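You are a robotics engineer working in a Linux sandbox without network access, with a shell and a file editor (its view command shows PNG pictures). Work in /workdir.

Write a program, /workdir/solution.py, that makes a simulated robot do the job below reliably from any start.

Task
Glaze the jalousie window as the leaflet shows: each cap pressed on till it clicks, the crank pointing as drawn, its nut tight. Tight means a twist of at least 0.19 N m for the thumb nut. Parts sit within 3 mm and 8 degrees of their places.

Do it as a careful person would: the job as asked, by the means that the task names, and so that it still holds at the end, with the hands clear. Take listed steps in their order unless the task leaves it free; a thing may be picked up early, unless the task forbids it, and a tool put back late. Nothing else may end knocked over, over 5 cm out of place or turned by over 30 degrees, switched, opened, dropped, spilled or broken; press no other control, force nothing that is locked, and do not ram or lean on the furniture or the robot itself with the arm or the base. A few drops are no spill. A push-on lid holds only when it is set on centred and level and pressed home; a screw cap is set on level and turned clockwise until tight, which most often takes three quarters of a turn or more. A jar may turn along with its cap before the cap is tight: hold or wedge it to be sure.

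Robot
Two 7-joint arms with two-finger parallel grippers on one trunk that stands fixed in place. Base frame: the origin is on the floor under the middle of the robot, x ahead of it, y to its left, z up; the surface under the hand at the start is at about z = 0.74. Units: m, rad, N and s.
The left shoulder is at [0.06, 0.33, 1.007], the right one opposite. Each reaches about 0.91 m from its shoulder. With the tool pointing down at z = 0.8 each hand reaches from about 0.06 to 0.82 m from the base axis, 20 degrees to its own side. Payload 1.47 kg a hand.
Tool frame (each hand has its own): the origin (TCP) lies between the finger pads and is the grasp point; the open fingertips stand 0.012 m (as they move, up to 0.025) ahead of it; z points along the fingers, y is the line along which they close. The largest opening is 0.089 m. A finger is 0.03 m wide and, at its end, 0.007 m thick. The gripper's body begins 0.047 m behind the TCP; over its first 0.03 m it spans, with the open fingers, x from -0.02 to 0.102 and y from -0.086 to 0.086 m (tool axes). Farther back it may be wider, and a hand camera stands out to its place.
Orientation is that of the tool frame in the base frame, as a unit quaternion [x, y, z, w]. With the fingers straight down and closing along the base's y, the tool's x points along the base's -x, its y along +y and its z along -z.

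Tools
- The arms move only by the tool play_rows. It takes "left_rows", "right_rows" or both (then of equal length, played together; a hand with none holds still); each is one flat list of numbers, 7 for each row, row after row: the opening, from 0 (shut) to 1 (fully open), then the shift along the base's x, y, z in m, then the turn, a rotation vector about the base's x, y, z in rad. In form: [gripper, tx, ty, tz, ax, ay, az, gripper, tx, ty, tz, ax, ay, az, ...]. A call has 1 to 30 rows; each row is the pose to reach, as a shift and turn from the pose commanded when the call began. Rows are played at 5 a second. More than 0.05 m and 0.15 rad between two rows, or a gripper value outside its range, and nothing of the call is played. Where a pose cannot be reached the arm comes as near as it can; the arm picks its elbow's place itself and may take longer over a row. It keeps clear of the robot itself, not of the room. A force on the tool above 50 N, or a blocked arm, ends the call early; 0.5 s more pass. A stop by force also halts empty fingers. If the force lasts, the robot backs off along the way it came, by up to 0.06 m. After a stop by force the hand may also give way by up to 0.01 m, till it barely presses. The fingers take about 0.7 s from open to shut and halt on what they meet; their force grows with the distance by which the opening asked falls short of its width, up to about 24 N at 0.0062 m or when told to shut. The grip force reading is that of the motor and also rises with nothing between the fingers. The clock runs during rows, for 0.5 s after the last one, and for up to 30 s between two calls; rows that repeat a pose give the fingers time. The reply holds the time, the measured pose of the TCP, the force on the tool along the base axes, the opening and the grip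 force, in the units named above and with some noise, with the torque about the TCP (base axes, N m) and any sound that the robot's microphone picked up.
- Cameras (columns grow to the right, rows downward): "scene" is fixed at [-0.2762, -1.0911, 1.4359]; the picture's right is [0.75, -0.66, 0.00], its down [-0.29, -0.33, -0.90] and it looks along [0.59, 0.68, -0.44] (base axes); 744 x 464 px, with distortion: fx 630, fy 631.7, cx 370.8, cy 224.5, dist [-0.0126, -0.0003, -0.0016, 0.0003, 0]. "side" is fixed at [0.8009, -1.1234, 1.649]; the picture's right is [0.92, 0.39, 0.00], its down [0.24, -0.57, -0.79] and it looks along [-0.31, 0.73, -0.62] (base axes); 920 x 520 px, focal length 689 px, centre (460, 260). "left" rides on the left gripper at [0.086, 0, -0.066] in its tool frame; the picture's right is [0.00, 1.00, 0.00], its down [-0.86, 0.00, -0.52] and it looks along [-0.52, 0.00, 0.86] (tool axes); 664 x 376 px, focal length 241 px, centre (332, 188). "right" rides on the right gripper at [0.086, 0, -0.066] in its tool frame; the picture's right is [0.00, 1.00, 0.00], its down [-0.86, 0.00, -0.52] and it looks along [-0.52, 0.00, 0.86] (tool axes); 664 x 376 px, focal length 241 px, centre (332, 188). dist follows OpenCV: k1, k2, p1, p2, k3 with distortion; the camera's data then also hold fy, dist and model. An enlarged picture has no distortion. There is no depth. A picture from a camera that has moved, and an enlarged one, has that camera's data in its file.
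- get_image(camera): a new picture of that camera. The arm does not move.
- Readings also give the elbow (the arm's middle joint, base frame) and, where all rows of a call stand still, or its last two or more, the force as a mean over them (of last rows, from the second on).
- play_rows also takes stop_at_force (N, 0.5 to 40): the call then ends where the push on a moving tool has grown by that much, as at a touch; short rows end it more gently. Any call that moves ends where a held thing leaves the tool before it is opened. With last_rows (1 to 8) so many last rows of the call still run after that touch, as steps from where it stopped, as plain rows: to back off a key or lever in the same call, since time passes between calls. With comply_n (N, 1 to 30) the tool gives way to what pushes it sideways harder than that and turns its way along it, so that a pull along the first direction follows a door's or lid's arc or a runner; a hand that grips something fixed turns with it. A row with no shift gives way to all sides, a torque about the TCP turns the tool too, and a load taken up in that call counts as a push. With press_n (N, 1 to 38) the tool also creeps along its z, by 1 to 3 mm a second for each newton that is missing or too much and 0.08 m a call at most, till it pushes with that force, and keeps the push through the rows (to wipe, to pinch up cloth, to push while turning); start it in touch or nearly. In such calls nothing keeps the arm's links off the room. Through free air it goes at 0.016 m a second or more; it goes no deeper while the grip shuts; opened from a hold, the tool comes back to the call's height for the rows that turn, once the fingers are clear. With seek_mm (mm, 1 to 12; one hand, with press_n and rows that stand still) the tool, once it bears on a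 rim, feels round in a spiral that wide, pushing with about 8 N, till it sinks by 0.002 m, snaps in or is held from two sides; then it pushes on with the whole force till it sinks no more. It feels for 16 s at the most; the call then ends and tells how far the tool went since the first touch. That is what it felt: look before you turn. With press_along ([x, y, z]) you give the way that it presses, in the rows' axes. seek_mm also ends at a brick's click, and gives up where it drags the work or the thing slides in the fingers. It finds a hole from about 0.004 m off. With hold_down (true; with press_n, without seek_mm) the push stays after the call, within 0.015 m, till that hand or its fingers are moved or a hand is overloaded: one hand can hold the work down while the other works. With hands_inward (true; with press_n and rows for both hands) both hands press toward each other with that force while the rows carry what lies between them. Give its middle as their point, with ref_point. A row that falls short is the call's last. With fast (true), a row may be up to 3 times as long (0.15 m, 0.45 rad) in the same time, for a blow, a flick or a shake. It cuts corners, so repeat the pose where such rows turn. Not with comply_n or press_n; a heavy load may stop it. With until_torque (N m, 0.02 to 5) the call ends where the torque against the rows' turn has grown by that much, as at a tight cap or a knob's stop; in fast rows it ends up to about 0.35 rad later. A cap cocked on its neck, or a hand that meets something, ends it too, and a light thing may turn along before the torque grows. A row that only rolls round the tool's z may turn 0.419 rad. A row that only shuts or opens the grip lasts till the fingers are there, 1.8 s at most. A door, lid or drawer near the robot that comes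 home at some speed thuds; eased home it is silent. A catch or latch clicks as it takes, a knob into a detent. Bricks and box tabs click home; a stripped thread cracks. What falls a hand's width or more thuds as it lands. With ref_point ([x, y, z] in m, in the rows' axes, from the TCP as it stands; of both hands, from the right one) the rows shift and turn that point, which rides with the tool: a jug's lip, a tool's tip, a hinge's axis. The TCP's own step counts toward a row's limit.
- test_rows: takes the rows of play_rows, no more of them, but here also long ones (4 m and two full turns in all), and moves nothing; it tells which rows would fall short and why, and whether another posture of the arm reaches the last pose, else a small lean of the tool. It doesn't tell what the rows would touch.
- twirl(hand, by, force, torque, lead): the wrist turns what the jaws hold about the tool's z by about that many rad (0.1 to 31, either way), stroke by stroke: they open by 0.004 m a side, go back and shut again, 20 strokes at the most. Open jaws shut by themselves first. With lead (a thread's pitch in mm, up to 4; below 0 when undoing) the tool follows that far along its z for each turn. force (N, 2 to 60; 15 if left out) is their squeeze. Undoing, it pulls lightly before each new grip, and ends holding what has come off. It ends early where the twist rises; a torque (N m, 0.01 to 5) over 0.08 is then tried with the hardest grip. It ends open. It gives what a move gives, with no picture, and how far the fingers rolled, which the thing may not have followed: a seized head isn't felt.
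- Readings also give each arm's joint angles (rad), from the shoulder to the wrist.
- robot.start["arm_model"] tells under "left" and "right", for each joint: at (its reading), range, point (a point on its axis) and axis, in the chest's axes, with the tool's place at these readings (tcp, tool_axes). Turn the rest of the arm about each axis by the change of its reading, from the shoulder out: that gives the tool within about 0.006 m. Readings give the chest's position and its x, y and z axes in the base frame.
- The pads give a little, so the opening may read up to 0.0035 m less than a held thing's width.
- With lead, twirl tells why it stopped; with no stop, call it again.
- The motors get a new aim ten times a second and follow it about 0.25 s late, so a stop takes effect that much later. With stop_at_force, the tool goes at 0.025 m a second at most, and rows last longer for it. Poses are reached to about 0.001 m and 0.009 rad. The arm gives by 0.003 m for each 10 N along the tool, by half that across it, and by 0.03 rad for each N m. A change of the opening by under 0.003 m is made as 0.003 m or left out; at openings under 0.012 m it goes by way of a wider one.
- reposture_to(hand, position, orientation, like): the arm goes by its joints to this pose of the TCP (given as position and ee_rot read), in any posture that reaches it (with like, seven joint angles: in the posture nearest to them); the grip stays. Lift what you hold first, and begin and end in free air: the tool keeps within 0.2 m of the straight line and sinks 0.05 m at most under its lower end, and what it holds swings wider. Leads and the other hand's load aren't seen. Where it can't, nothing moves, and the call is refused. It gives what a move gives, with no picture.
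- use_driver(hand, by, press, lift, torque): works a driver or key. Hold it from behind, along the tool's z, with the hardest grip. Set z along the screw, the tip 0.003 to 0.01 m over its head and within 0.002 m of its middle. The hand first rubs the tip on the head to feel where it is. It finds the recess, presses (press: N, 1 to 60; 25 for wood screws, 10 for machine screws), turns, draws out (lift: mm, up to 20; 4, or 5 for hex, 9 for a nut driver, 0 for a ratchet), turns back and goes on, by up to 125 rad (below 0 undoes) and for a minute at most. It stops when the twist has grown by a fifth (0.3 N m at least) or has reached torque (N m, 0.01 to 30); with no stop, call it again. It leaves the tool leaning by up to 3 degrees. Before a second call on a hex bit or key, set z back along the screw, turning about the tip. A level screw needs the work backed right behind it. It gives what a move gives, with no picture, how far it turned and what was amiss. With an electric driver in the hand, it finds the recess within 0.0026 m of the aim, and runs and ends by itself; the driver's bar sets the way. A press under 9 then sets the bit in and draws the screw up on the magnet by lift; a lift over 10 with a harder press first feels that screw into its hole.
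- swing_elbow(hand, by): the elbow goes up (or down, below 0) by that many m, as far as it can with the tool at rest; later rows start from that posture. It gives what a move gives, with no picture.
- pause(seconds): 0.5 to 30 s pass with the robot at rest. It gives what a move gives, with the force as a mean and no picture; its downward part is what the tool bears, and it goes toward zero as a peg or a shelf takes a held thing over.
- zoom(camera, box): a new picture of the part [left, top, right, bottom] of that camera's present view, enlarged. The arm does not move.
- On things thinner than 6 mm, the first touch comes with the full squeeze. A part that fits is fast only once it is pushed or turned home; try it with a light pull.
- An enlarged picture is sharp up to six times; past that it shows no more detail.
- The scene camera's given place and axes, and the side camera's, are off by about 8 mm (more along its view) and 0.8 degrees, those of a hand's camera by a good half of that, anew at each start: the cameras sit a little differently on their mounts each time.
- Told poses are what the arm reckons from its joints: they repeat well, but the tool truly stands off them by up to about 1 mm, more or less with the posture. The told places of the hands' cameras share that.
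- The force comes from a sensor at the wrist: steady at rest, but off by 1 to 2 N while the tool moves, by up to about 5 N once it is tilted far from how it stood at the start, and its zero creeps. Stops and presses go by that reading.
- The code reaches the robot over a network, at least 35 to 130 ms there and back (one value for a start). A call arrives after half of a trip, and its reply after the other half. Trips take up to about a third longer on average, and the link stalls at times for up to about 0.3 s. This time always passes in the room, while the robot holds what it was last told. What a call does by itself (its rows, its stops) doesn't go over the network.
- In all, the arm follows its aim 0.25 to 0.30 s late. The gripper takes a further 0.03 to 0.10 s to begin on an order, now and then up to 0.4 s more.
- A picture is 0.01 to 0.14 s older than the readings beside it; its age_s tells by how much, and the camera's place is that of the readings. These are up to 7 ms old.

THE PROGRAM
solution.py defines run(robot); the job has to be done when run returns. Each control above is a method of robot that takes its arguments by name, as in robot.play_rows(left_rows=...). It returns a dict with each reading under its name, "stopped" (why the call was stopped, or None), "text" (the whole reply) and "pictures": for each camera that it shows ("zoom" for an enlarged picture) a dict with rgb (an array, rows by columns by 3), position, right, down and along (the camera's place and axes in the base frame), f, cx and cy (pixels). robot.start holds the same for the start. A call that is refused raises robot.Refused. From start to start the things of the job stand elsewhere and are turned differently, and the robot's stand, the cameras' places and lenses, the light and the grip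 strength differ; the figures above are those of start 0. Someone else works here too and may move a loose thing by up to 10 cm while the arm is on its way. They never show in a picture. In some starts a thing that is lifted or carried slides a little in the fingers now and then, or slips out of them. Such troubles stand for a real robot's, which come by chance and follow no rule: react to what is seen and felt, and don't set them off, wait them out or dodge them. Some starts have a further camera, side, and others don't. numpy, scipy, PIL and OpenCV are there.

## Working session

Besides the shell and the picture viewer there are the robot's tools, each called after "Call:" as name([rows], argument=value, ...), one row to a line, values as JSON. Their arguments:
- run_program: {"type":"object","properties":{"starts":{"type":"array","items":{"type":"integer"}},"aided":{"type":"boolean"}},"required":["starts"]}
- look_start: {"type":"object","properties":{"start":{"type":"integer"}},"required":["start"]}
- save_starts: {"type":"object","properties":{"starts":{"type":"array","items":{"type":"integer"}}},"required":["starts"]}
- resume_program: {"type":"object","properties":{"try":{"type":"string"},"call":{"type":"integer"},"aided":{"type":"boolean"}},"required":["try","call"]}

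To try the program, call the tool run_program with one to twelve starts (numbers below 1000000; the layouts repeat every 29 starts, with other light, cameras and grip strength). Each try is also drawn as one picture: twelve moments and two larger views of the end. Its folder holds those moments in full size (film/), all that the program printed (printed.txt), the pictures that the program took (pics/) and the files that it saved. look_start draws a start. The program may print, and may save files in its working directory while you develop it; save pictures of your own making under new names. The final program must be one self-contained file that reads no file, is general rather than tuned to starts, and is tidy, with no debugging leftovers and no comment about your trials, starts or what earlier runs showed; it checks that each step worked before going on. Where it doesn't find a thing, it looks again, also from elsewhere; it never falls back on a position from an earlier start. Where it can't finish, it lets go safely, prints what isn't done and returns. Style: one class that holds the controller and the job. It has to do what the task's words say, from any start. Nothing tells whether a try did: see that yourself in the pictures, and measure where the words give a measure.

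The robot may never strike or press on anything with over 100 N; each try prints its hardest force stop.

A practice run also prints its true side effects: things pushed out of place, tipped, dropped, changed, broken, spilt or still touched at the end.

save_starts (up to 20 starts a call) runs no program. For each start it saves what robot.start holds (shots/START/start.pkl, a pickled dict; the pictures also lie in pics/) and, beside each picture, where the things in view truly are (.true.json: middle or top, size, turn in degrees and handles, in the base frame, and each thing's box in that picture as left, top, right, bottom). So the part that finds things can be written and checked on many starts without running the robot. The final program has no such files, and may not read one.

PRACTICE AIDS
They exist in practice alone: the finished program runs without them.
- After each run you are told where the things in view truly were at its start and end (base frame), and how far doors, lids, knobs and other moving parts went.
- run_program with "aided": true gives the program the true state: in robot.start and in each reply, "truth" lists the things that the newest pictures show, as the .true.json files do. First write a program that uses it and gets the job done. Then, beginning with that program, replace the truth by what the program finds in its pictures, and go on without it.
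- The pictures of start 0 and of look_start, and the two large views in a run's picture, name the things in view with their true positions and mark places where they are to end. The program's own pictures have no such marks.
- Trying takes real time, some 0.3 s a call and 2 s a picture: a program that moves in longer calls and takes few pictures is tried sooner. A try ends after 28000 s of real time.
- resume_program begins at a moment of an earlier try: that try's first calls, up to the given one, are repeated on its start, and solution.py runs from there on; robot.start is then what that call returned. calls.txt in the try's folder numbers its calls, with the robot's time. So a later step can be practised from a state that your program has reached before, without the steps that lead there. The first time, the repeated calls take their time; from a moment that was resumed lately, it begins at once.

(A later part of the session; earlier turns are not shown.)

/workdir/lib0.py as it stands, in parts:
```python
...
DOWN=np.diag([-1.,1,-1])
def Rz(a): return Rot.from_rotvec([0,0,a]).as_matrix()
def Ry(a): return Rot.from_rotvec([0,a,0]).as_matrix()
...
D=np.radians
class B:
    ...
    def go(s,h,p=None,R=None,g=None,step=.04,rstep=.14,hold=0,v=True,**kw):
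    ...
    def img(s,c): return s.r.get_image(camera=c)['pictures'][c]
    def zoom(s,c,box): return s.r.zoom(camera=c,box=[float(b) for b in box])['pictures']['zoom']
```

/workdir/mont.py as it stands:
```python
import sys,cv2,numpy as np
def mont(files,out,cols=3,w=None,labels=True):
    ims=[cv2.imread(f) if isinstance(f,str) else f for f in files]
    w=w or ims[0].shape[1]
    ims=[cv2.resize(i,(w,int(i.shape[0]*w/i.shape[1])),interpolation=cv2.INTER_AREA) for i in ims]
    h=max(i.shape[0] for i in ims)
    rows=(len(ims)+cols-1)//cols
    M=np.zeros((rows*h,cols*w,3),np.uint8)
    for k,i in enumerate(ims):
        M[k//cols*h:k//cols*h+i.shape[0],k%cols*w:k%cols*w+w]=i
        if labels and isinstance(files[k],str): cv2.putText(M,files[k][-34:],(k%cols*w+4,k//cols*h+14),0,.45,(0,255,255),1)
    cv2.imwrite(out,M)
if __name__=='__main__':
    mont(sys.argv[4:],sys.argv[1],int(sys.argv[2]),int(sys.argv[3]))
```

Call:
run_program(starts=[0])

```text
start 0: the program ran to its end; ended at 4 s after 13 calls; force stops 0; side effects: none; picture: runs/003_start0/film.png
truly, at the start (base frame, m): green slat middle [0.49, 0.353, 0.798], turned -105.0 degrees; green slat middle [0.47, 0.276, 0.798], turned -105.0 degrees; frosted slat middle [0.501, 0.392, 0.798], turned -105.0 degrees; frosted slat middle [0.48, 0.315, 0.798], turned -105.0 degrees; window crank middle [0.346, -0.29, 0.757], turned -8.0 degrees; clip cap middle [0.43, -0.058, 0.748], turned -169.0 degrees; clip cap middle [0.469, 0.018, 0.748], turned 69.0 degrees; clip cap middle [0.664, -0.385, 0.748], turned 147.0 degrees; clip cap middle [0.573, -0.29, 0.748], turned 19.0 degrees; clip cap middle [0.378, -0.396, 0.748], turned -85.0 degrees; clip cap middle [0.525, -0.263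, 0.748], turned -26.0 degrees; clip cap middle [0.518, -0.022, 0.748], turned -7.0 degrees; clip cap middle [0.642, -0.029, 0.748], turned -114.0 degrees; thumb nut middle [0.545, -0.528, 0.747], turned -17.0 degrees; slat holder middle [0.485, 0.334, 0.76], turned -105.0 degrees
truly, at the end (base frame, m): green slat middle [0.49, 0.353, 0.798], turned -105.0 degrees; green slat middle [0.47, 0.276, 0.798], turned -105.0 degrees; frosted slat middle [0.501, 0.392, 0.798], turned -105.0 degrees; frosted slat middle [0.48, 0.315, 0.798], turned -105.0 degrees; window crank middle [0.346, -0.29, 0.757], turned -8.0 degrees; clip cap middle [0.43, -0.058, 0.748], turned -169.0 degrees; clip cap middle [0.469, 0.018, 0.748], turned 69.0 degrees; clip cap middle [0.664, -0.385, 0.748], turned 147.0 degrees; clip cap middle [0.573, -0.29, 0.748], turned 19.0 degrees; clip cap middle [0.378, -0.396, 0.748], turned -85.0 degrees; clip cap middle [0.525, -0.263, 0.748], turned -26.0 degrees; clip cap middle [0.518, -0.022, 0.748], turned -7.0 degrees; clip cap middle [0.642, -0.029, 0.748], turned -114.0 degrees; thumb nut middle [0.545, -0.528, 0.747], turned -17.0 degrees; leaflet middle [0.783, 0.003, 0.873], turned -94.0 degrees; slat holder middle [0.485, 0.334, 0.76], turned -105.0 degrees
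/workdir/runs/003_start0
1.6 left [0.3496, 0.4002, 1.0998] err [-0.4  0.2 -0.2] F [-0.2, -0.2, -0.3] T [0.02, -0.03, 0.0] w 0.0888 0.1  ["left joints allow a turn about the tool's z of: [1.222, -6.283]"] []
3.5 right [0.5199, 0.0009, 1.0295] err [-0.1  0.9 -0.5] F [0.2, -0.2, 0.5] T [0.01, 0.06, 0.03] w 0.0888 0.1  ["right joints allow a turn about the tool's z of: [5.236, -0.698]"] []
t: 3.5
left_position: [0.3499, 0.3999, 1.0999]
left_ee_rot: [0.0, 1.0, 0.0, 0.002]
left_force: [-0.1, 0.1, -0.4]
left_ft_torque: [0.0, -0.03, 0.01]
left_grip_width: 0.0888
left_grasp_force: 0.1
left_joint angles: [1.175, -1.072, -0.709, 2.135, -0.648, 1.881, -2.583]
left_elbow: [0.0002, 0.5631, 1.1819]
right_position: [0.5199, 0.0009, 1.0295]
right_ee_rot: [0.0, 0.976, -0.002, 0.216]
right_force: [0.2, -0.2, 0.5]
right_ft_torque: [0.01, 0.06, 0.03]
right_grip_width: 0.0888
right_grasp_force: 0.1
right_joint angles: [1.025, 0.059, -0.319, 1.916, -0.347, 0.862, -2.244]
right_elbow: [0.109, -0.2809, 1.296]
right joints allow a turn about the tool's z of: [5.236, -0.698]
chest position: [-0.0001, -0.0, 1.007]
chest axes: [[1.0, 0.0, 0.0], [0.0, 1.0, 0.0], [0.0, 0.0, 1.0]]
dict_keys(['stopped', 'text', 't', 'left_position', 'left_ee_rot', 'left_force', 'left_ft_torque', 'left_grip_width', 'left_grasp_force', 'left_joint angles', 'left_elbow', 'right_position', 'right_ee_rot', 'right_force', 'right_ft_torque', 'right_grip_width', 'right_grasp_force', 'right_joint angles', 'right_elbow', "right joints allow a turn about the tool's z of", 'chest position', 'chest axes', 'pictures'])
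```

```bash
cd /workdir; ls runs/003_start0/pics | tr '\n' ' '; python3 - <<'E'
import cv2,glob
from mont import mont
f=sorted(glob.glob('runs/003_start0/pics/*zoom.png'))
mont([cv2.imread(x)[::-1,::-1].copy() for x in f[1:][::-1]],'v/a.png',3,664)
a=cv2.imread(f[0])[::-1,::-1];cv2.imwrite('v/b.png',a)
E
```

```text
000_left.json 000_left.png 000_right.json 000_right.png 000_scene.json 000_scene.png 000_side.json 000_side.png 003_right.json 003_right.png 004_zoom.json 004_zoom.png 005_zoom.json 005_zoom.png 006_zoom.json 006_zoom.png 007_zoom.json 007_zoom.png 008_zoom.json 008_zoom.png 009_zoom.json 009_zoom.png 010_zoom.json 010_zoom.png 011_zoom.json 011_zoom.png 012_zoom.json 012_zoom.png 013_zoom.json 013_zoom.png 
```

View /workdir/v/a.png

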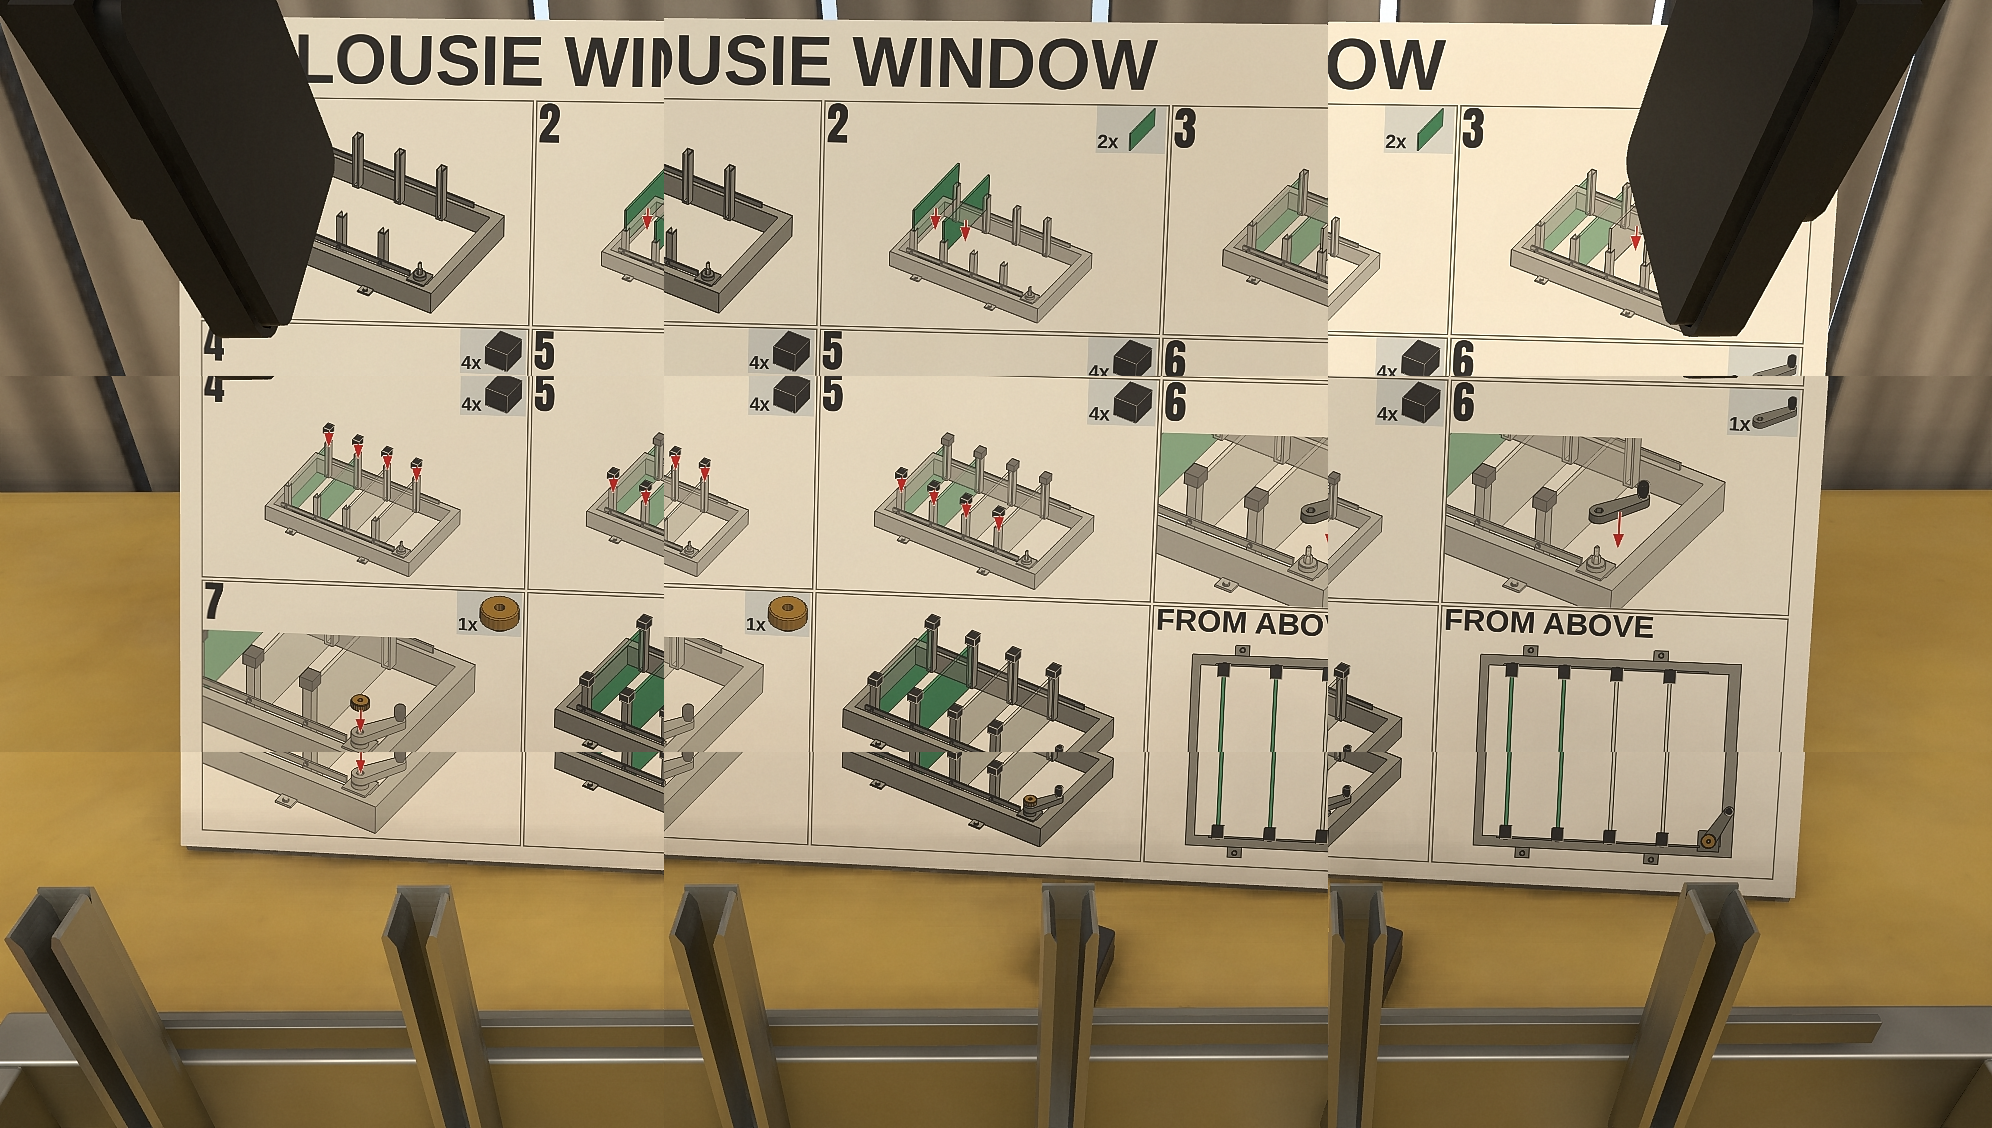

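```bash
cd /workdir; python3 - <<'E'
import json,pickle,numpy as np
from scipy.spatial.transform import Rotation as Rot
np.set_printoptions(precision=4,suppress=True,linewidth=200)
for s in range(15):
    st=pickle.load(open(f'shots/{s}/start.pkl','rb'))
    o=f'{s} '
    for h in('left','right'):
        P=st['pictures'][h]; R=Rot.from_quat(st[h+'_ee_rot']).as_matrix()
        o+=f"{h} {P['rgb'].shape[:2]} f{P['f']} {P['cx']},{P['cy']} {P.get('dist')} {R.T@(P['position']-np.array(st[h+'_position']))} {R.T@P['along']} | "
    print(o)
    T={}
    for c in st['pictures']:
        for t in json.load(open(f'shots/{s}/pics/000_{c}.true.json'))['things']:
            T[(t['name'],tuple(t['centre']))]=t
    print('    slats',[(t['name'][0],t['centre'][:2]) for t in sorted(T.values(),key=lambda t:t['centre'][1]) if t['name'].endswith('slat')],[t['yaw'] for t in T.values() if t['name']=='green slat'][0],[t['foot_top_z'] for t in T.values() if t['name']=='clip cap'][0])
E
```

```text
0 left (376, 664) f241.4 332.0,188.0 None [ 0.0868 -0.0004 -0.0659] [-0.5152  0.0012  0.8571] | right (376, 664) f241.4 332.0,188.0 None [ 0.0862  0.0005 -0.0663] [-0.5162  0.0008  0.8564] | 
    slats [('g', [0.47, 0.276]), ('f', [0.48, 0.315]), ('g', [0.49, 0.353]), ('f', [0.501, 0.392])] -105.0 [0.74, 0.757]
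1 left (376, 664) f241.4 332.0,188.0 None [ 0.0865 -0.0007 -0.0657] [-0.5171  0.001   0.8559] | right (376, 664) f241.4 332.0,188.0 None [ 0.087   0.0002 -0.0663] [-0.5159  0.0015  0.8567] | 
    slats [('g', [0.527, 0.417]), ('f', [0.543, 0.454]), ('g', [0.559, 0.49]), ('f', [0.575, 0.527])] -113.0 [0.74, 0.757]
2 left (376, 664) f241.4 332.0,188.0 None [ 0.0866  0.0004 -0.066 ] [-0.5178 -0.0011  0.8554] | right (376, 664) f241.4 332.0,188.0 None [ 0.0862  0.     -0.0662] [-0.5184 -0.0013  0.8552] | 
    slats [('g', [0.444, 0.487]), ('f', [0.435, 0.526]), ('g', [0.427, 0.565]), ('f', [0.418, 0.604])] -77.0 [0.74, 0.757]
3 left (376, 664) f241.4 332.0,188.0 None [ 0.0859  0.0002 -0.0659] [-0.5166 -0.0008  0.8563] | right (376, 664) f241.4 332.0,188.0 None [ 0.0863 -0.0003 -0.0662] [-0.5172 -0.0012  0.8559] | 
    slats [('g', [0.519, 0.384]), ('f', [0.524, 0.424]), ('g', [0.529, 0.464]), ('f', [0.534, 0.503])] -97.0 [0.74, 0.757]
4 left (376, 664) f241.4 332.0,188.0 None [ 0.0863 -0.0008 -0.0659] [-0.5166 -0.0003  0.8562] | right (376, 664) f241.4 332.0,188.0 None [ 0.0867  0.0002 -0.0665] [-0.518   0.0015  0.8554] | 
    slats [('g', [0.656, 0.39]), ('f', [0.658, 0.43]), ('g', [0.66, 0.47]), ('f', [0.661, 0.51])] -93.0 [0.74, 0.757]
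5 left (376, 664) f241.4 332.0,188.0 None [ 0.0867 -0.0005 -0.0659] [-0.5164 -0.001   0.8564] | right (376, 664) f241.4 332.0,188.0 None [ 0.0867  0.0003 -0.0663] [-0.516  -0.0012  0.8566] | 
    slats [('g', [0.561, 0.383]), ('f', [0.558, 0.423]), ('g', [0.554, 0.463]), ('f', [0.551, 0.503])] -85.0 [0.74, 0.757]
6 left (376, 664) f241.4 332.0,188.0 None [ 0.0862  0.0003 -0.0662] [-0.5169  0.0012  0.8561] | right (376, 664) f241.4 332.0,188.0 None [ 0.0863 -0.0005 -0.0664] [-0.5158  0.0009  0.8568] | 
    slats [('g', [0.659, 0.332]), ('f', [0.659, 0.372]), ('g', [0.659, 0.412]), ('f', [0.659, 0.452])] -90.0 [0.74, 0.757]
7 left (376, 664) f241.4 332.0,188.0 None [ 0.0858 -0.0002 -0.0658] [-0.5174  0.0016  0.8557] | right (376, 664) f241.4 332.0,188.0 None [ 0.0868 -0.0002 -0.0663] [-0.5173  0.0008  0.8558] | 
    slats [('g', [0.4, 0.261]), ('f', [0.401, 0.301]), ('g', [0.402, 0.341]), ('f', [0.402, 0.381])] -91.0 [0.74, 0.757]
8 left (376, 664) f241.4 332.0,188.0 None [ 0.0863 -0.0008 -0.066 ] [-0.5163 -0.0016  0.8564] | right (376, 664) f241.4 332.0,188.0 None [ 0.0866  0.0001 -0.0662] [-0.5157 -0.0013  0.8568] | 
    slats [('g', [0.497, 0.271]), ('f', [0.483, 0.309]), ('g', [0.469, 0.346]), ('f', [0.455, 0.383])] -69.0 [0.74, 0.757]
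9 left (376, 664) f241.4 332.0,188.0 None [ 0.0872  0.0001 -0.0659] [-0.5178 -0.0015  0.8556] | right (376, 664) f241.4 332.0,188.0 None [ 0.0863  0.0001 -0.0666] [-0.5161 -0.0019  0.8565] | 
    slats [('g', [0.589, 0.225]), ('f', [0.595, 0.264]), ('g', [0.6, 0.304]), ('f', [0.605, 0.344])] -98.0 [0.74, 0.757]
10 left (376, 664) f241.4 332.0,188.0 None [ 0.0866  0.0007 -0.066 ] [-0.5165  0.0012  0.8563] | right (376, 664) f241.4 332.0,188.0 None [ 0.0862  0.     -0.0662] [-0.516   0.0016  0.8565] | 
    slats [('g', [0.644, 0.241]), ('f', [0.623, 0.275]), ('g', [0.602, 0.309]), ('f', [0.581, 0.343])] -58.0 [0.74, 0.757]
11 left (376, 664) f241.4 332.0,188.0 None [ 0.0867 -0.0007 -0.0657] [-0.5162 -0.0014  0.8565] | right (376, 664) f241.4 332.0,188.0 None [ 0.0866  0.0003 -0.0667] [-0.5155 -0.0009  0.8568] | 
    slats [('g', [0.771, 0.248]), ('f', [0.753, 0.284]), ('g', [0.735, 0.32]), ('f', [0.717, 0.355])] -64.0 [0.74, 0.757]
12 left (376, 664) f241.4 332.0,188.0 None [ 0.0858  0.0002 -0.0661] [-0.5178  0.0012  0.8555] | right (376, 664) f241.4 332.0,188.0 None [ 0.0865 -0.0005 -0.0664] [-0.5188  0.0006  0.8549] | 
    slats [('g', [0.488, 0.534]), ('f', [0.48, 0.573]), ('g', [0.472, 0.613]), ('f', [0.464, 0.652])] -79.0 [0.74, 0.757]
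13 left (376, 664) f241.4 332.0,188.0 None [ 0.0856  0.0006 -0.066 ] [-0.5164 -0.      0.8564] | right (376, 664) f241.4 332.0,188.0 None [ 0.0864 -0.0006 -0.0661] [-0.5165  0.      0.8563] | 
    slats [('g', [0.582, 0.308]), ('f', [0.581, 0.348]), ('g', [0.58, 0.388]), ('f', [0.579, 0.428])] -89.0 [0.74, 0.757]
14 left (376, 664) f241.4 332.0,188.0 None [ 0.0862 -0.0005 -0.0661] [-0.5175  0.0017  0.8557] | right (376, 664) f241.4 332.0,188.0 None [ 0.087  -0.0002 -0.0664] [-0.5176  0.0021  0.8556] | 
    slats [('g', [0.652, 0.342]), ('f', [0.675, 0.375]), ('g', [0.698, 0.407]), ('f', [0.721, 0.44])] -125.0 [0.74, 0.757]
```

```bash
cd /workdir; cat >> lib0.py <<'E'
    def look(s,h,target,dist,yaw,tilt,**kw):
        """camera axis at tilt from the vertical, heading yaw, dist from target"""
        R=Rz(yaw)@Ry(D(31.1)-tilt)@DOWN
        al=R@np.array([-.5167,0,.8562])
        p=np.array(target)-al*dist-R@np.array([.0863,0,-.0661])
        return s.go(h,p,R,**kw)
    def zat(s,h,P,mag):
        R=Rot.from_quat(s.last[h+'_ee_rot']).as_matrix(); q=R.T@(np.array(P)-s.last[h+'_position'])-[.0863,0,-.0661]
        z=q@[-.5167,0,.8562]; u=332+241.4*q[1]/z; v=188+241.4*(q@[-.8562,0,-.5167])/z
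        w,hh=332/mag,188/mag
        u=np.clip(u,w,664-w); v=np.clip(v,hh,376-hh)
        return s.zoom(h,[u-w,v-hh,u+w,v+hh])
E
cat > e1.py <<'E'
def run(robot):
    b=B(robot)
    b.go('left',[.3,.5,1.15])
    C=[.47,0,.8]
    for yaw,tilt,d in[(0,0,.32),(0,35,.34),(-90,0,.32),(-90,35,.34),(-180,0,.34),(-270,35,.34)]:
        b.look('right',C,d,D(yaw),D(tilt))
        b.img('right')
        for P in ([.36,.11,.85],[.58,.11,.85],[.36,-.11,.85],[.58,-.11,.85],[.37,-.17,.79]):
            b.zat('right',P,4)
E
cat lib0.py e1.py > solution.py
```

```text
(no output)
```

Call:
run_program(starts=[0])

```text
start 0: the program ran to its end; ended at 20 s after 43 calls; force stops 0; side effects: none; picture: runs/004_start0/film.png
truly, at the start (base frame, m): green slat middle [0.49, 0.353, 0.798], turned -105.0 degrees; green slat middle [0.47, 0.276, 0.798], turned -105.0 degrees; frosted slat middle [0.501, 0.392, 0.798], turned -105.0 degrees; frosted slat middle [0.48, 0.315, 0.798], turned -105.0 degrees; window crank middle [0.346, -0.29, 0.757], turned -8.0 degrees; clip cap middle [0.43, -0.058, 0.748], turned -169.0 degrees; clip cap middle [0.469, 0.018, 0.748], turned 69.0 degrees; clip cap middle [0.664, -0.385, 0.748], turned 147.0 degrees; clip cap middle [0.573, -0.29, 0.748], turned 19.0 degrees; clip cap middle [0.378, -0.396, 0.748], turned -85.0 degrees; clip cap middle [0.525, -0.263, 0.748], turned -26.0 degrees; clip cap middle [0.518, -0.022, 0.748], turned -7.0 degrees; clip cap middle [0.642, -0.029, 0.748], turned -114.0 degrees; thumb nut middle [0.545, -0.528, 0.747], turned -17.0 degrees; slat holder middle [0.485, 0.334, 0.76], turned -105.0 degrees
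truly, at the end (base frame, m): green slat middle [0.49, 0.353, 0.798], turned -105.0 degrees; green slat middle [0.47, 0.276, 0.798], turned -105.0 degrees; frosted slat middle [0.501, 0.392, 0.798], turned -105.0 degrees; frosted slat middle [0.48, 0.315, 0.798], turned -105.0 degrees; window crank middle [0.346, -0.29, 0.757], turned -8.0 degrees; clip cap middle [0.43, -0.058, 0.748], turned -169.0 degrees; clip cap middle [0.469, 0.018, 0.748], turned 69.0 degrees; clip cap middle [0.664, -0.385, 0.748], turned 147.0 degrees; clip cap middle [0.573, -0.29, 0.748], turned 19.0 degrees; clip cap middle [0.378, -0.396, 0.748], turned -85.0 degrees; clip cap middle [0.525, -0.263, 0.748], turned -26.0 degrees; clip cap middle [0.518, -0.022, 0.748], turned -7.0 degrees; clip cap middle [0.642, -0.029, 0.748], turned -114.0 degrees; thumb nut middle [0.545, -0.528, 0.747], turned -17.0 degrees; leaflet middle [0.783, 0.003, 0.873], turned -94.0 degrees
2.2 left [0.2997, 0.4997, 1.1498] err [-0.3 -0.3 -0.2] F [0.0, -0.2, -0.2] T [0.03, 0.0, 0.0] w 0.0888 0.1  ["left joints allow a turn about the tool's z of: [0.873, -6.283]"] []
4.2 right [0.5091, 0.0009, 1.0192] err [-0.6  0.9  0.4] F [-0.6, 0.4, -0.2] T [-0.05, -0.06, 0.0] w 0.0888 0.1  ["right joints allow a turn about the tool's z of: [5.585, -0.524]"] []
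6.7 right [0.3653, 0.0, 1.0175] err [-0.2  0.  -0.9] F [-0.3, -0.1, -0.3] T [0.01, -0.03, 0.0] w 0.0888 0.0  ["right joints allow a turn about the tool's z of: [5.236, -0.698]"] []
10.2 right [0.4701, -0.0399, 1.0188] err [ 0.1 -0.2 -0. ] F [-0.1, -0.1, -0.1] T [0.0, -0.03, -0.01] w 0.0888 0.1  ["right joints allow a turn about the tool's z of: [4.363, -1.571]"] []
12.4 right [0.4693, 0.1051, 1.0174] err [-0.7  0.6 -1. ] F [-0.8, 0.8, -0.4] T [-0.12, -0.1, 0.01] w 0.0888 0.0  ["right joints allow a turn about the tool's z of: [4.014, -2.443]"] []
15.9 right [0.4305, 0.0002, 1.0385] err [ 0.2  0.2 -0.3] F [0.2, 0.0, 0.3] T [0.0, 0.06, 0.0] w 0.0888 0.0  ["right joints allow a turn about the tool's z of: [1.92, -4.363]"] []
19.3 right [0.4703, -0.1042, 1.0179] err [ 0.3  0.3 -0.5] F [-0.3, 0.1, -0.2] T [-0.02, -0.04, 0.0] w 0.0888 0.0  ["right joints allow a turn about the tool's z of: [0.873, -5.061]"] []
```

```bash
cd /workdir; python3 mont.py v/a.png 3 664 runs/004_start0/pics/0{03,10,17,24,31,38}_right.png runs/004_start0/pics/0{04,05,08,11,12,15}_zoom.png
```

```text
[ WARN:0@0.015] global loadsave.cpp:275 findDecoder imread_('runs/004_start0/pics/010_right.png'): can't open/read file: check file path/integrity
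[ WARN:0@0.015] global loadsave.cpp:275 findDecoder imread_('runs/004_start0/pics/017_right.png'): can't open/read file: check file path/integrity
[ WARN:0@0.015] global loadsave.cpp:275 findDecoder imread_('runs/004_start0/pics/024_right.png'): can't open/read file: check file path/integrity
[ WARN:0@0.015] global loadsave.cpp:275 findDecoder imread_('runs/004_start0/pics/031_right.png'): can't open/read file: check file path/integrity
[ WARN:0@0.015] global loadsave.cpp:275 findDecoder imread_('runs/004_start0/pics/038_right.png'): can't open/read file: check file path/integrity
[ WARN:0@0.031] global loadsave.cpp:275 findDecoder imread_('runs/004_start0/pics/011_zoom.png'): can't open/read file: check file path/integrity
Traceback (most recent call last):
  File "/workdir/mont.py", line 14, in <module>
    mont(sys.argv[4:],sys.argv[1],int(sys.argv[2]),int(sys.argv[3]))
    ~~~~^^^^^^^^^^^^^^^^^^^^^^^^^^^^^^^^^^^^^^^^^^^^^^^^^^^^^^^^^^^^
  File "/workdir/mont.py", line 5, in mont
    ims=[cv2.resize(i,(w,int(i.shape[0]*w/i.shape[1])),interpolation=cv2.INTER_AREA) for i in ims]
                             ^^^^^^^
AttributeError: 'NoneType' object has no attribute 'shape'
```

View /workdir/v/a.png

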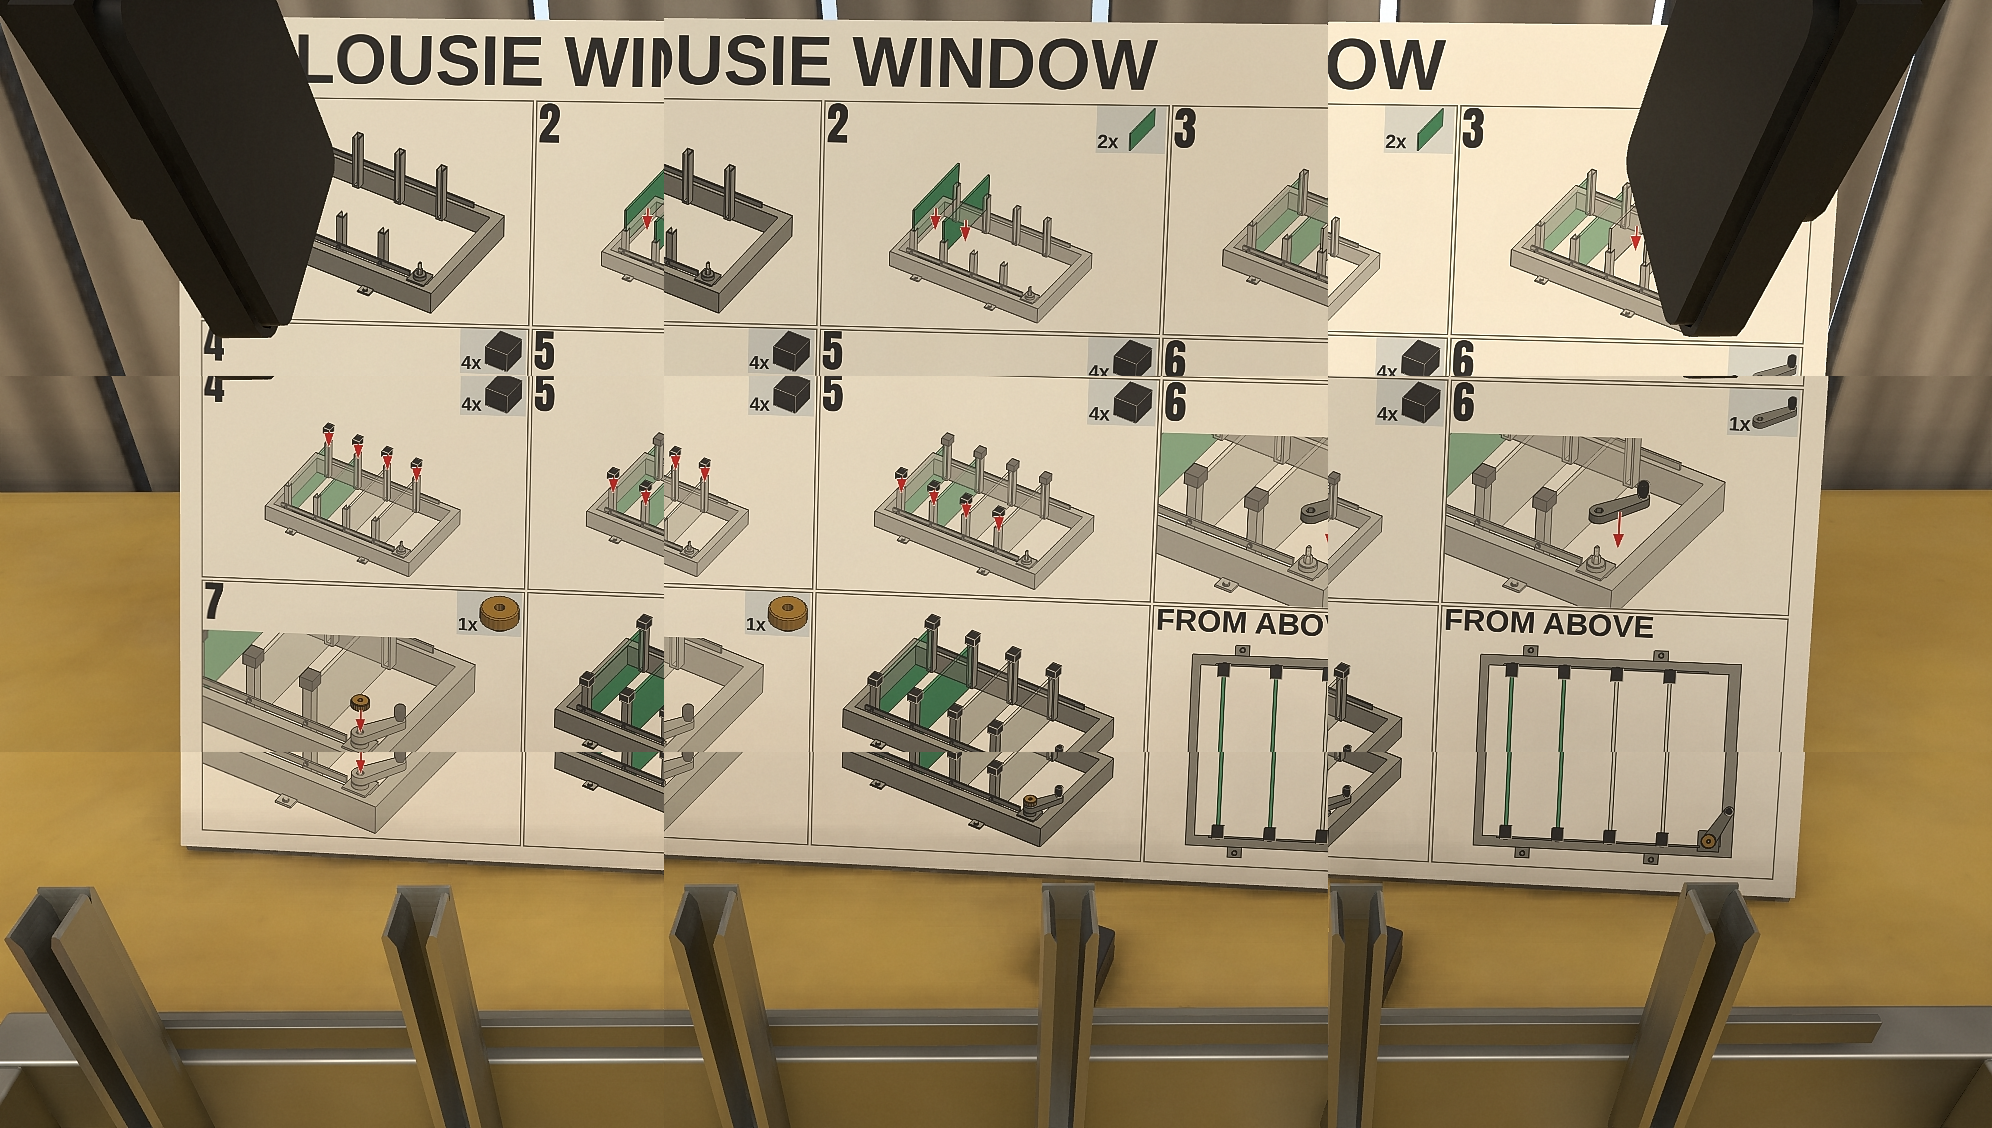

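```bash
cd /workdir; ls runs/004_start0/pics | grep png | tr '\n' ' '; python3 mont.py v/a.png 3 664 $(ls runs/004_start0/pics/*_right.png | tail -6)  $(ls runs/004_start0/pics/*zoom.png | sed -n '1p;2p;5p;6p;7p;10p')
```

```text
000_left.png 000_right.png 000_scene.png 000_side.png 003_right.png 004_zoom.png 005_zoom.png 006_zoom.png 007_zoom.png 008_zoom.png 011_right.png 012_zoom.png 013_zoom.png 014_zoom.png 015_zoom.png 016_zoom.png 018_right.png 019_zoom.png 020_zoom.png 021_zoom.png 022_zoom.png 023_zoom.png 026_right.png 027_zoom.png 028_zoom.png 029_zoom.png 030_zoom.png 031_zoom.png 033_right.png 034_zoom.png 035_zoom.png 036_zoom.png 037_zoom.png 038_zoom.png 041_right.png 042_zoom.png 043_zoom.png 044_zoom.png 045_zoom.png 046_zoom.png 
```

View /workdir/v/a.png

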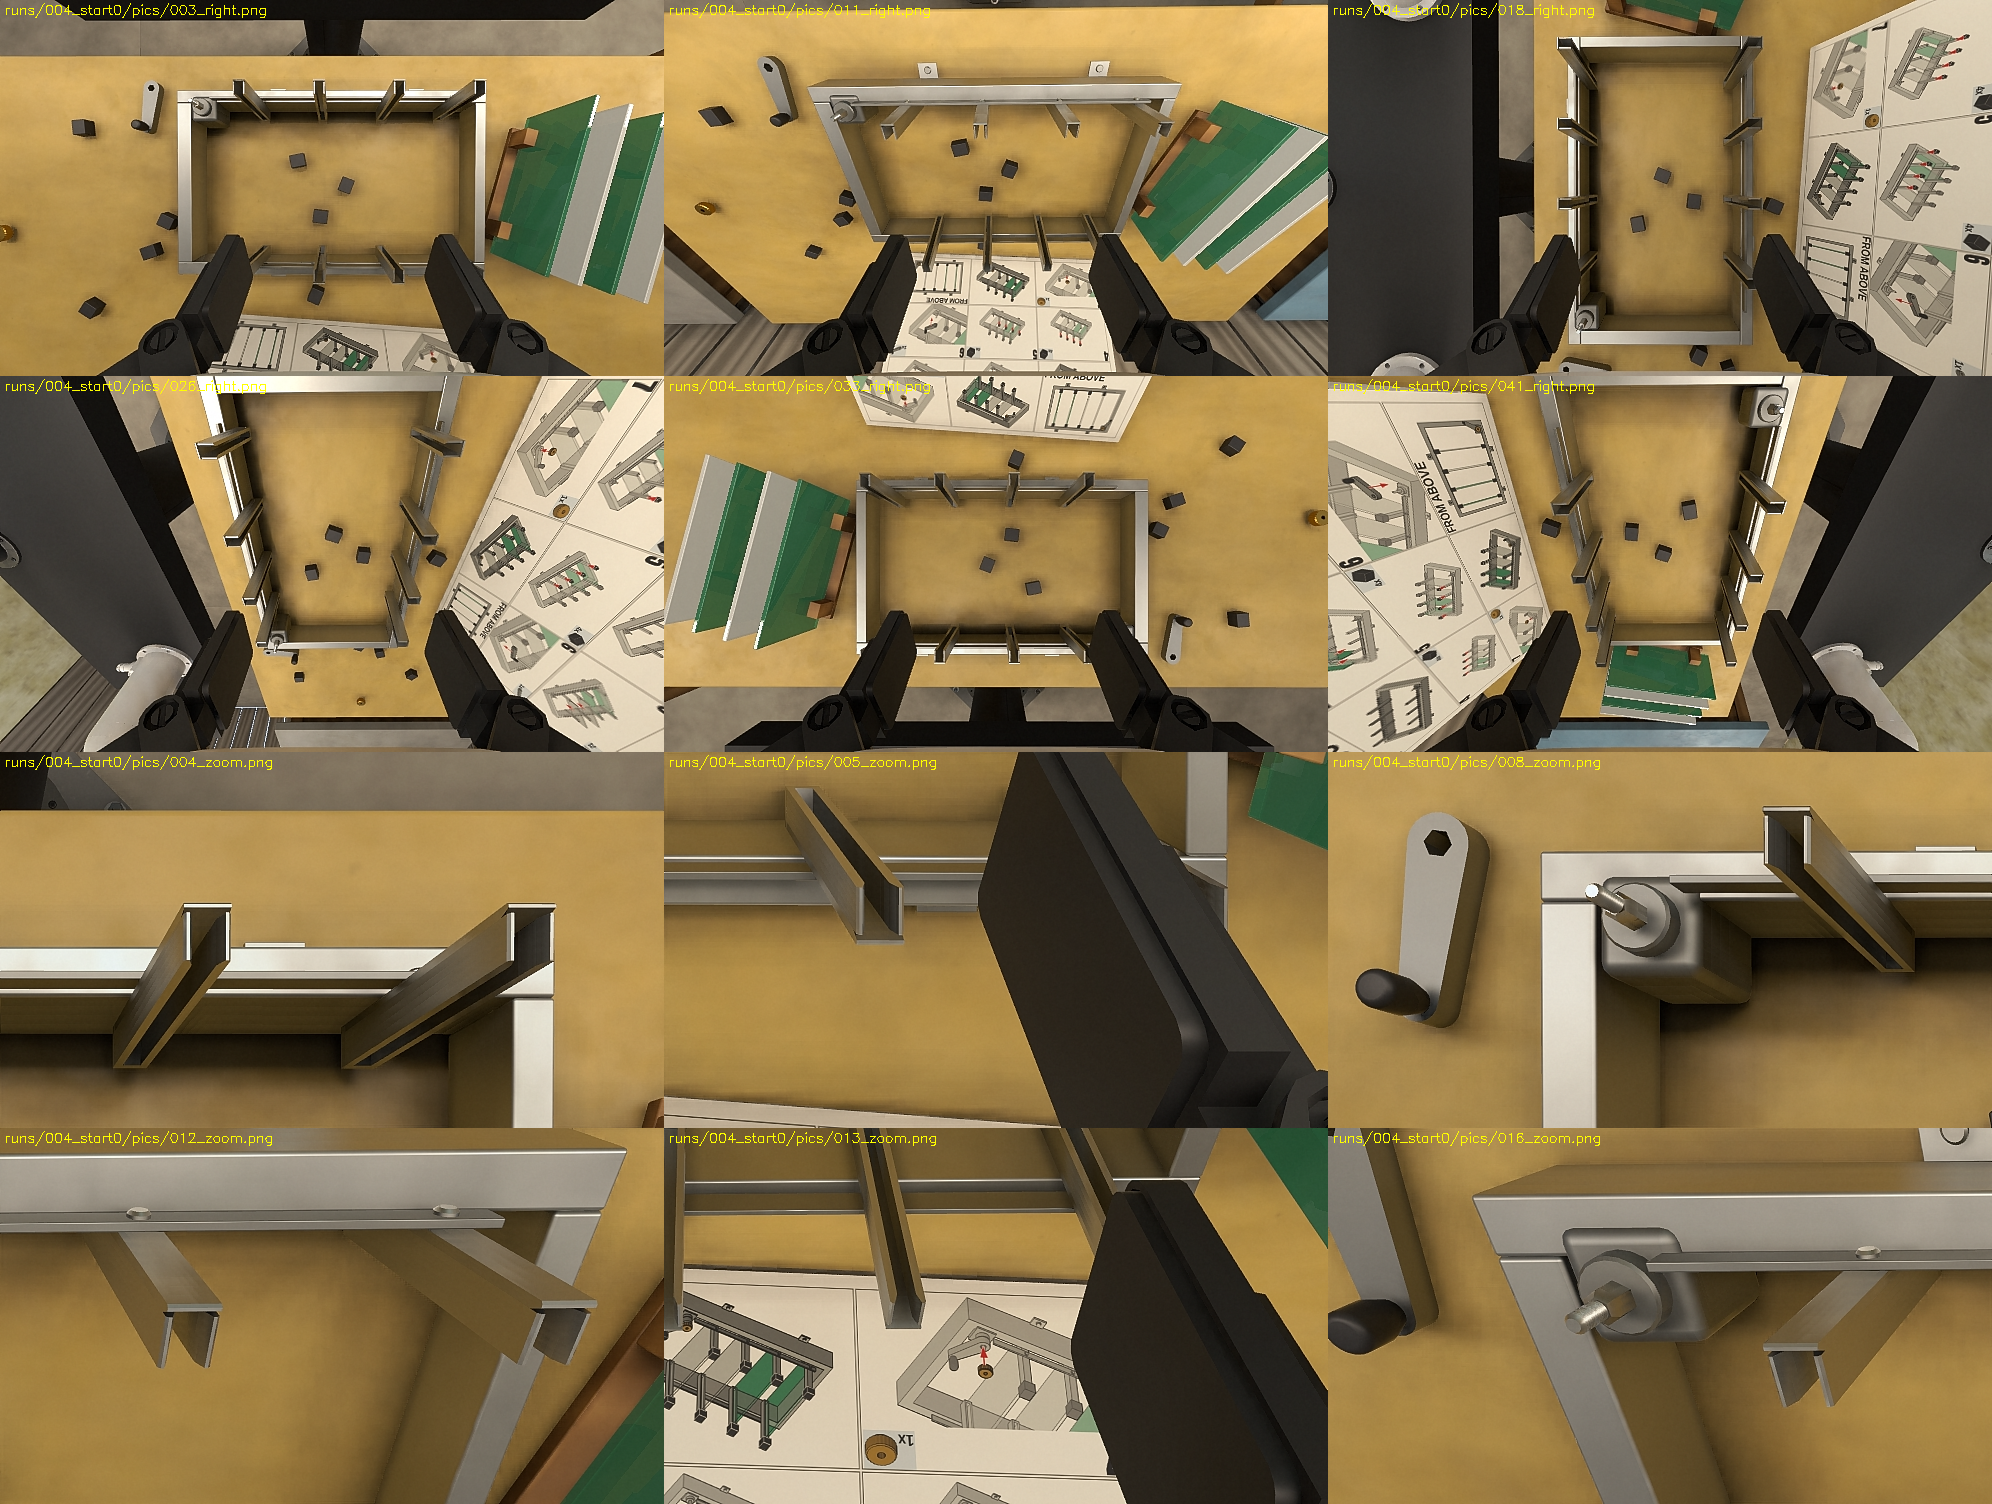

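```bash
cd /workdir; cat > tri.py <<'E'
import json,numpy as np,cv2
np.set_printoptions(precision=4,suppress=True,linewidth=200)
def cam(f):
    c=json.load(open(f.replace('.png','.json')))
    c['M']=np.array([c['right'],c['down'],c['along']]); c['position']=np.array(c['position']); return c
def tri(obs):
    A=np.zeros((3,3));b=np.zeros(3);L=[]
    for f,u,v in obs:
        c=cam(f); d=c['M'].T@[(u-c['cx'])/c['f'],(v-c['cy'])/c['f'],1]; d/=np.linalg.norm(d)
        Q=np.eye(3)-np.outer(d,d);A+=Q;b+=Q@c['position'];L.append((Q,c['position']))
    X=np.linalg.solve(A,b); return X,[round(1e3*np.linalg.norm(Q@(X-p)),1) for Q,p in L]
if __name__=='__main__':
    F=lambda n:f'runs/004_start0/pics/{n:03d}_zoom.png'
    for n,o in dict(c3a=[(4,184,151),(12,167,175)],c3b=[(4,231,151),(12,222,175)],c4a=[(4,508,151),(12,531,172)],c4b=[(4,555,151),(12,597,172)],fc=[(4,553,195),(12,626,22)],fc2=[(8,213,101),(16,146,68)],sp=[(8,264,138),(16,249,196)],c1a=[(8,435,55),(16,436,219)],far=[(5,193,190),(13,221,200)],fi=[(4,513,247),(12,553,87)]).items():
        print(n,tri([(F(a),u,v) for a,u,v in o]))
E
python3 tri.py; cat runs/004_start0/pics/004_zoom.json
```

```text
c3a (array([0.354 , 0.067 , 0.8582]), [np.float64(1.0), np.float64(1.0)])
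c3b (array([0.354 , 0.0797, 0.8583]), [np.float64(1.1), np.float64(1.1)])
c4a (array([0.3538, 0.1535, 0.8579]), [np.float64(0.1), np.float64(0.1)])
c4b (array([0.3536, 0.1672, 0.8584]), [np.float64(1.3), np.float64(1.3)])
fc (array([0.336 , 0.2134, 0.7847]), [np.float64(1.2), np.float64(1.2)])
fc2 (array([ 0.3373, -0.2138,  0.7845]), [np.float64(0.0), np.float64(0.0)])
sp (array([ 0.3627, -0.1751,  0.8198]), [np.float64(0.2), np.float64(0.2)])
c1a (array([ 0.3547, -0.106 ,  0.8602]), [np.float64(0.2), np.float64(0.2)])
far (array([0.5766, 0.0679, 0.8585]), [np.float64(0.4), np.float64(0.4)])
fi (array([0.354 , 0.1996, 0.7847]), [np.float64(1.2), np.float64(1.2)])
{"position": [0.4697, 0.0004, 1.1184], "right": [-0.0018, 1.0, 0.0002], "down": [1.0, 0.0018, 0.0022], "along": [0.0022, 0.0002, -1.0], "f": 965.8, "cx": -60.4, "cy": 582.0, "age_s": 0.122}
```

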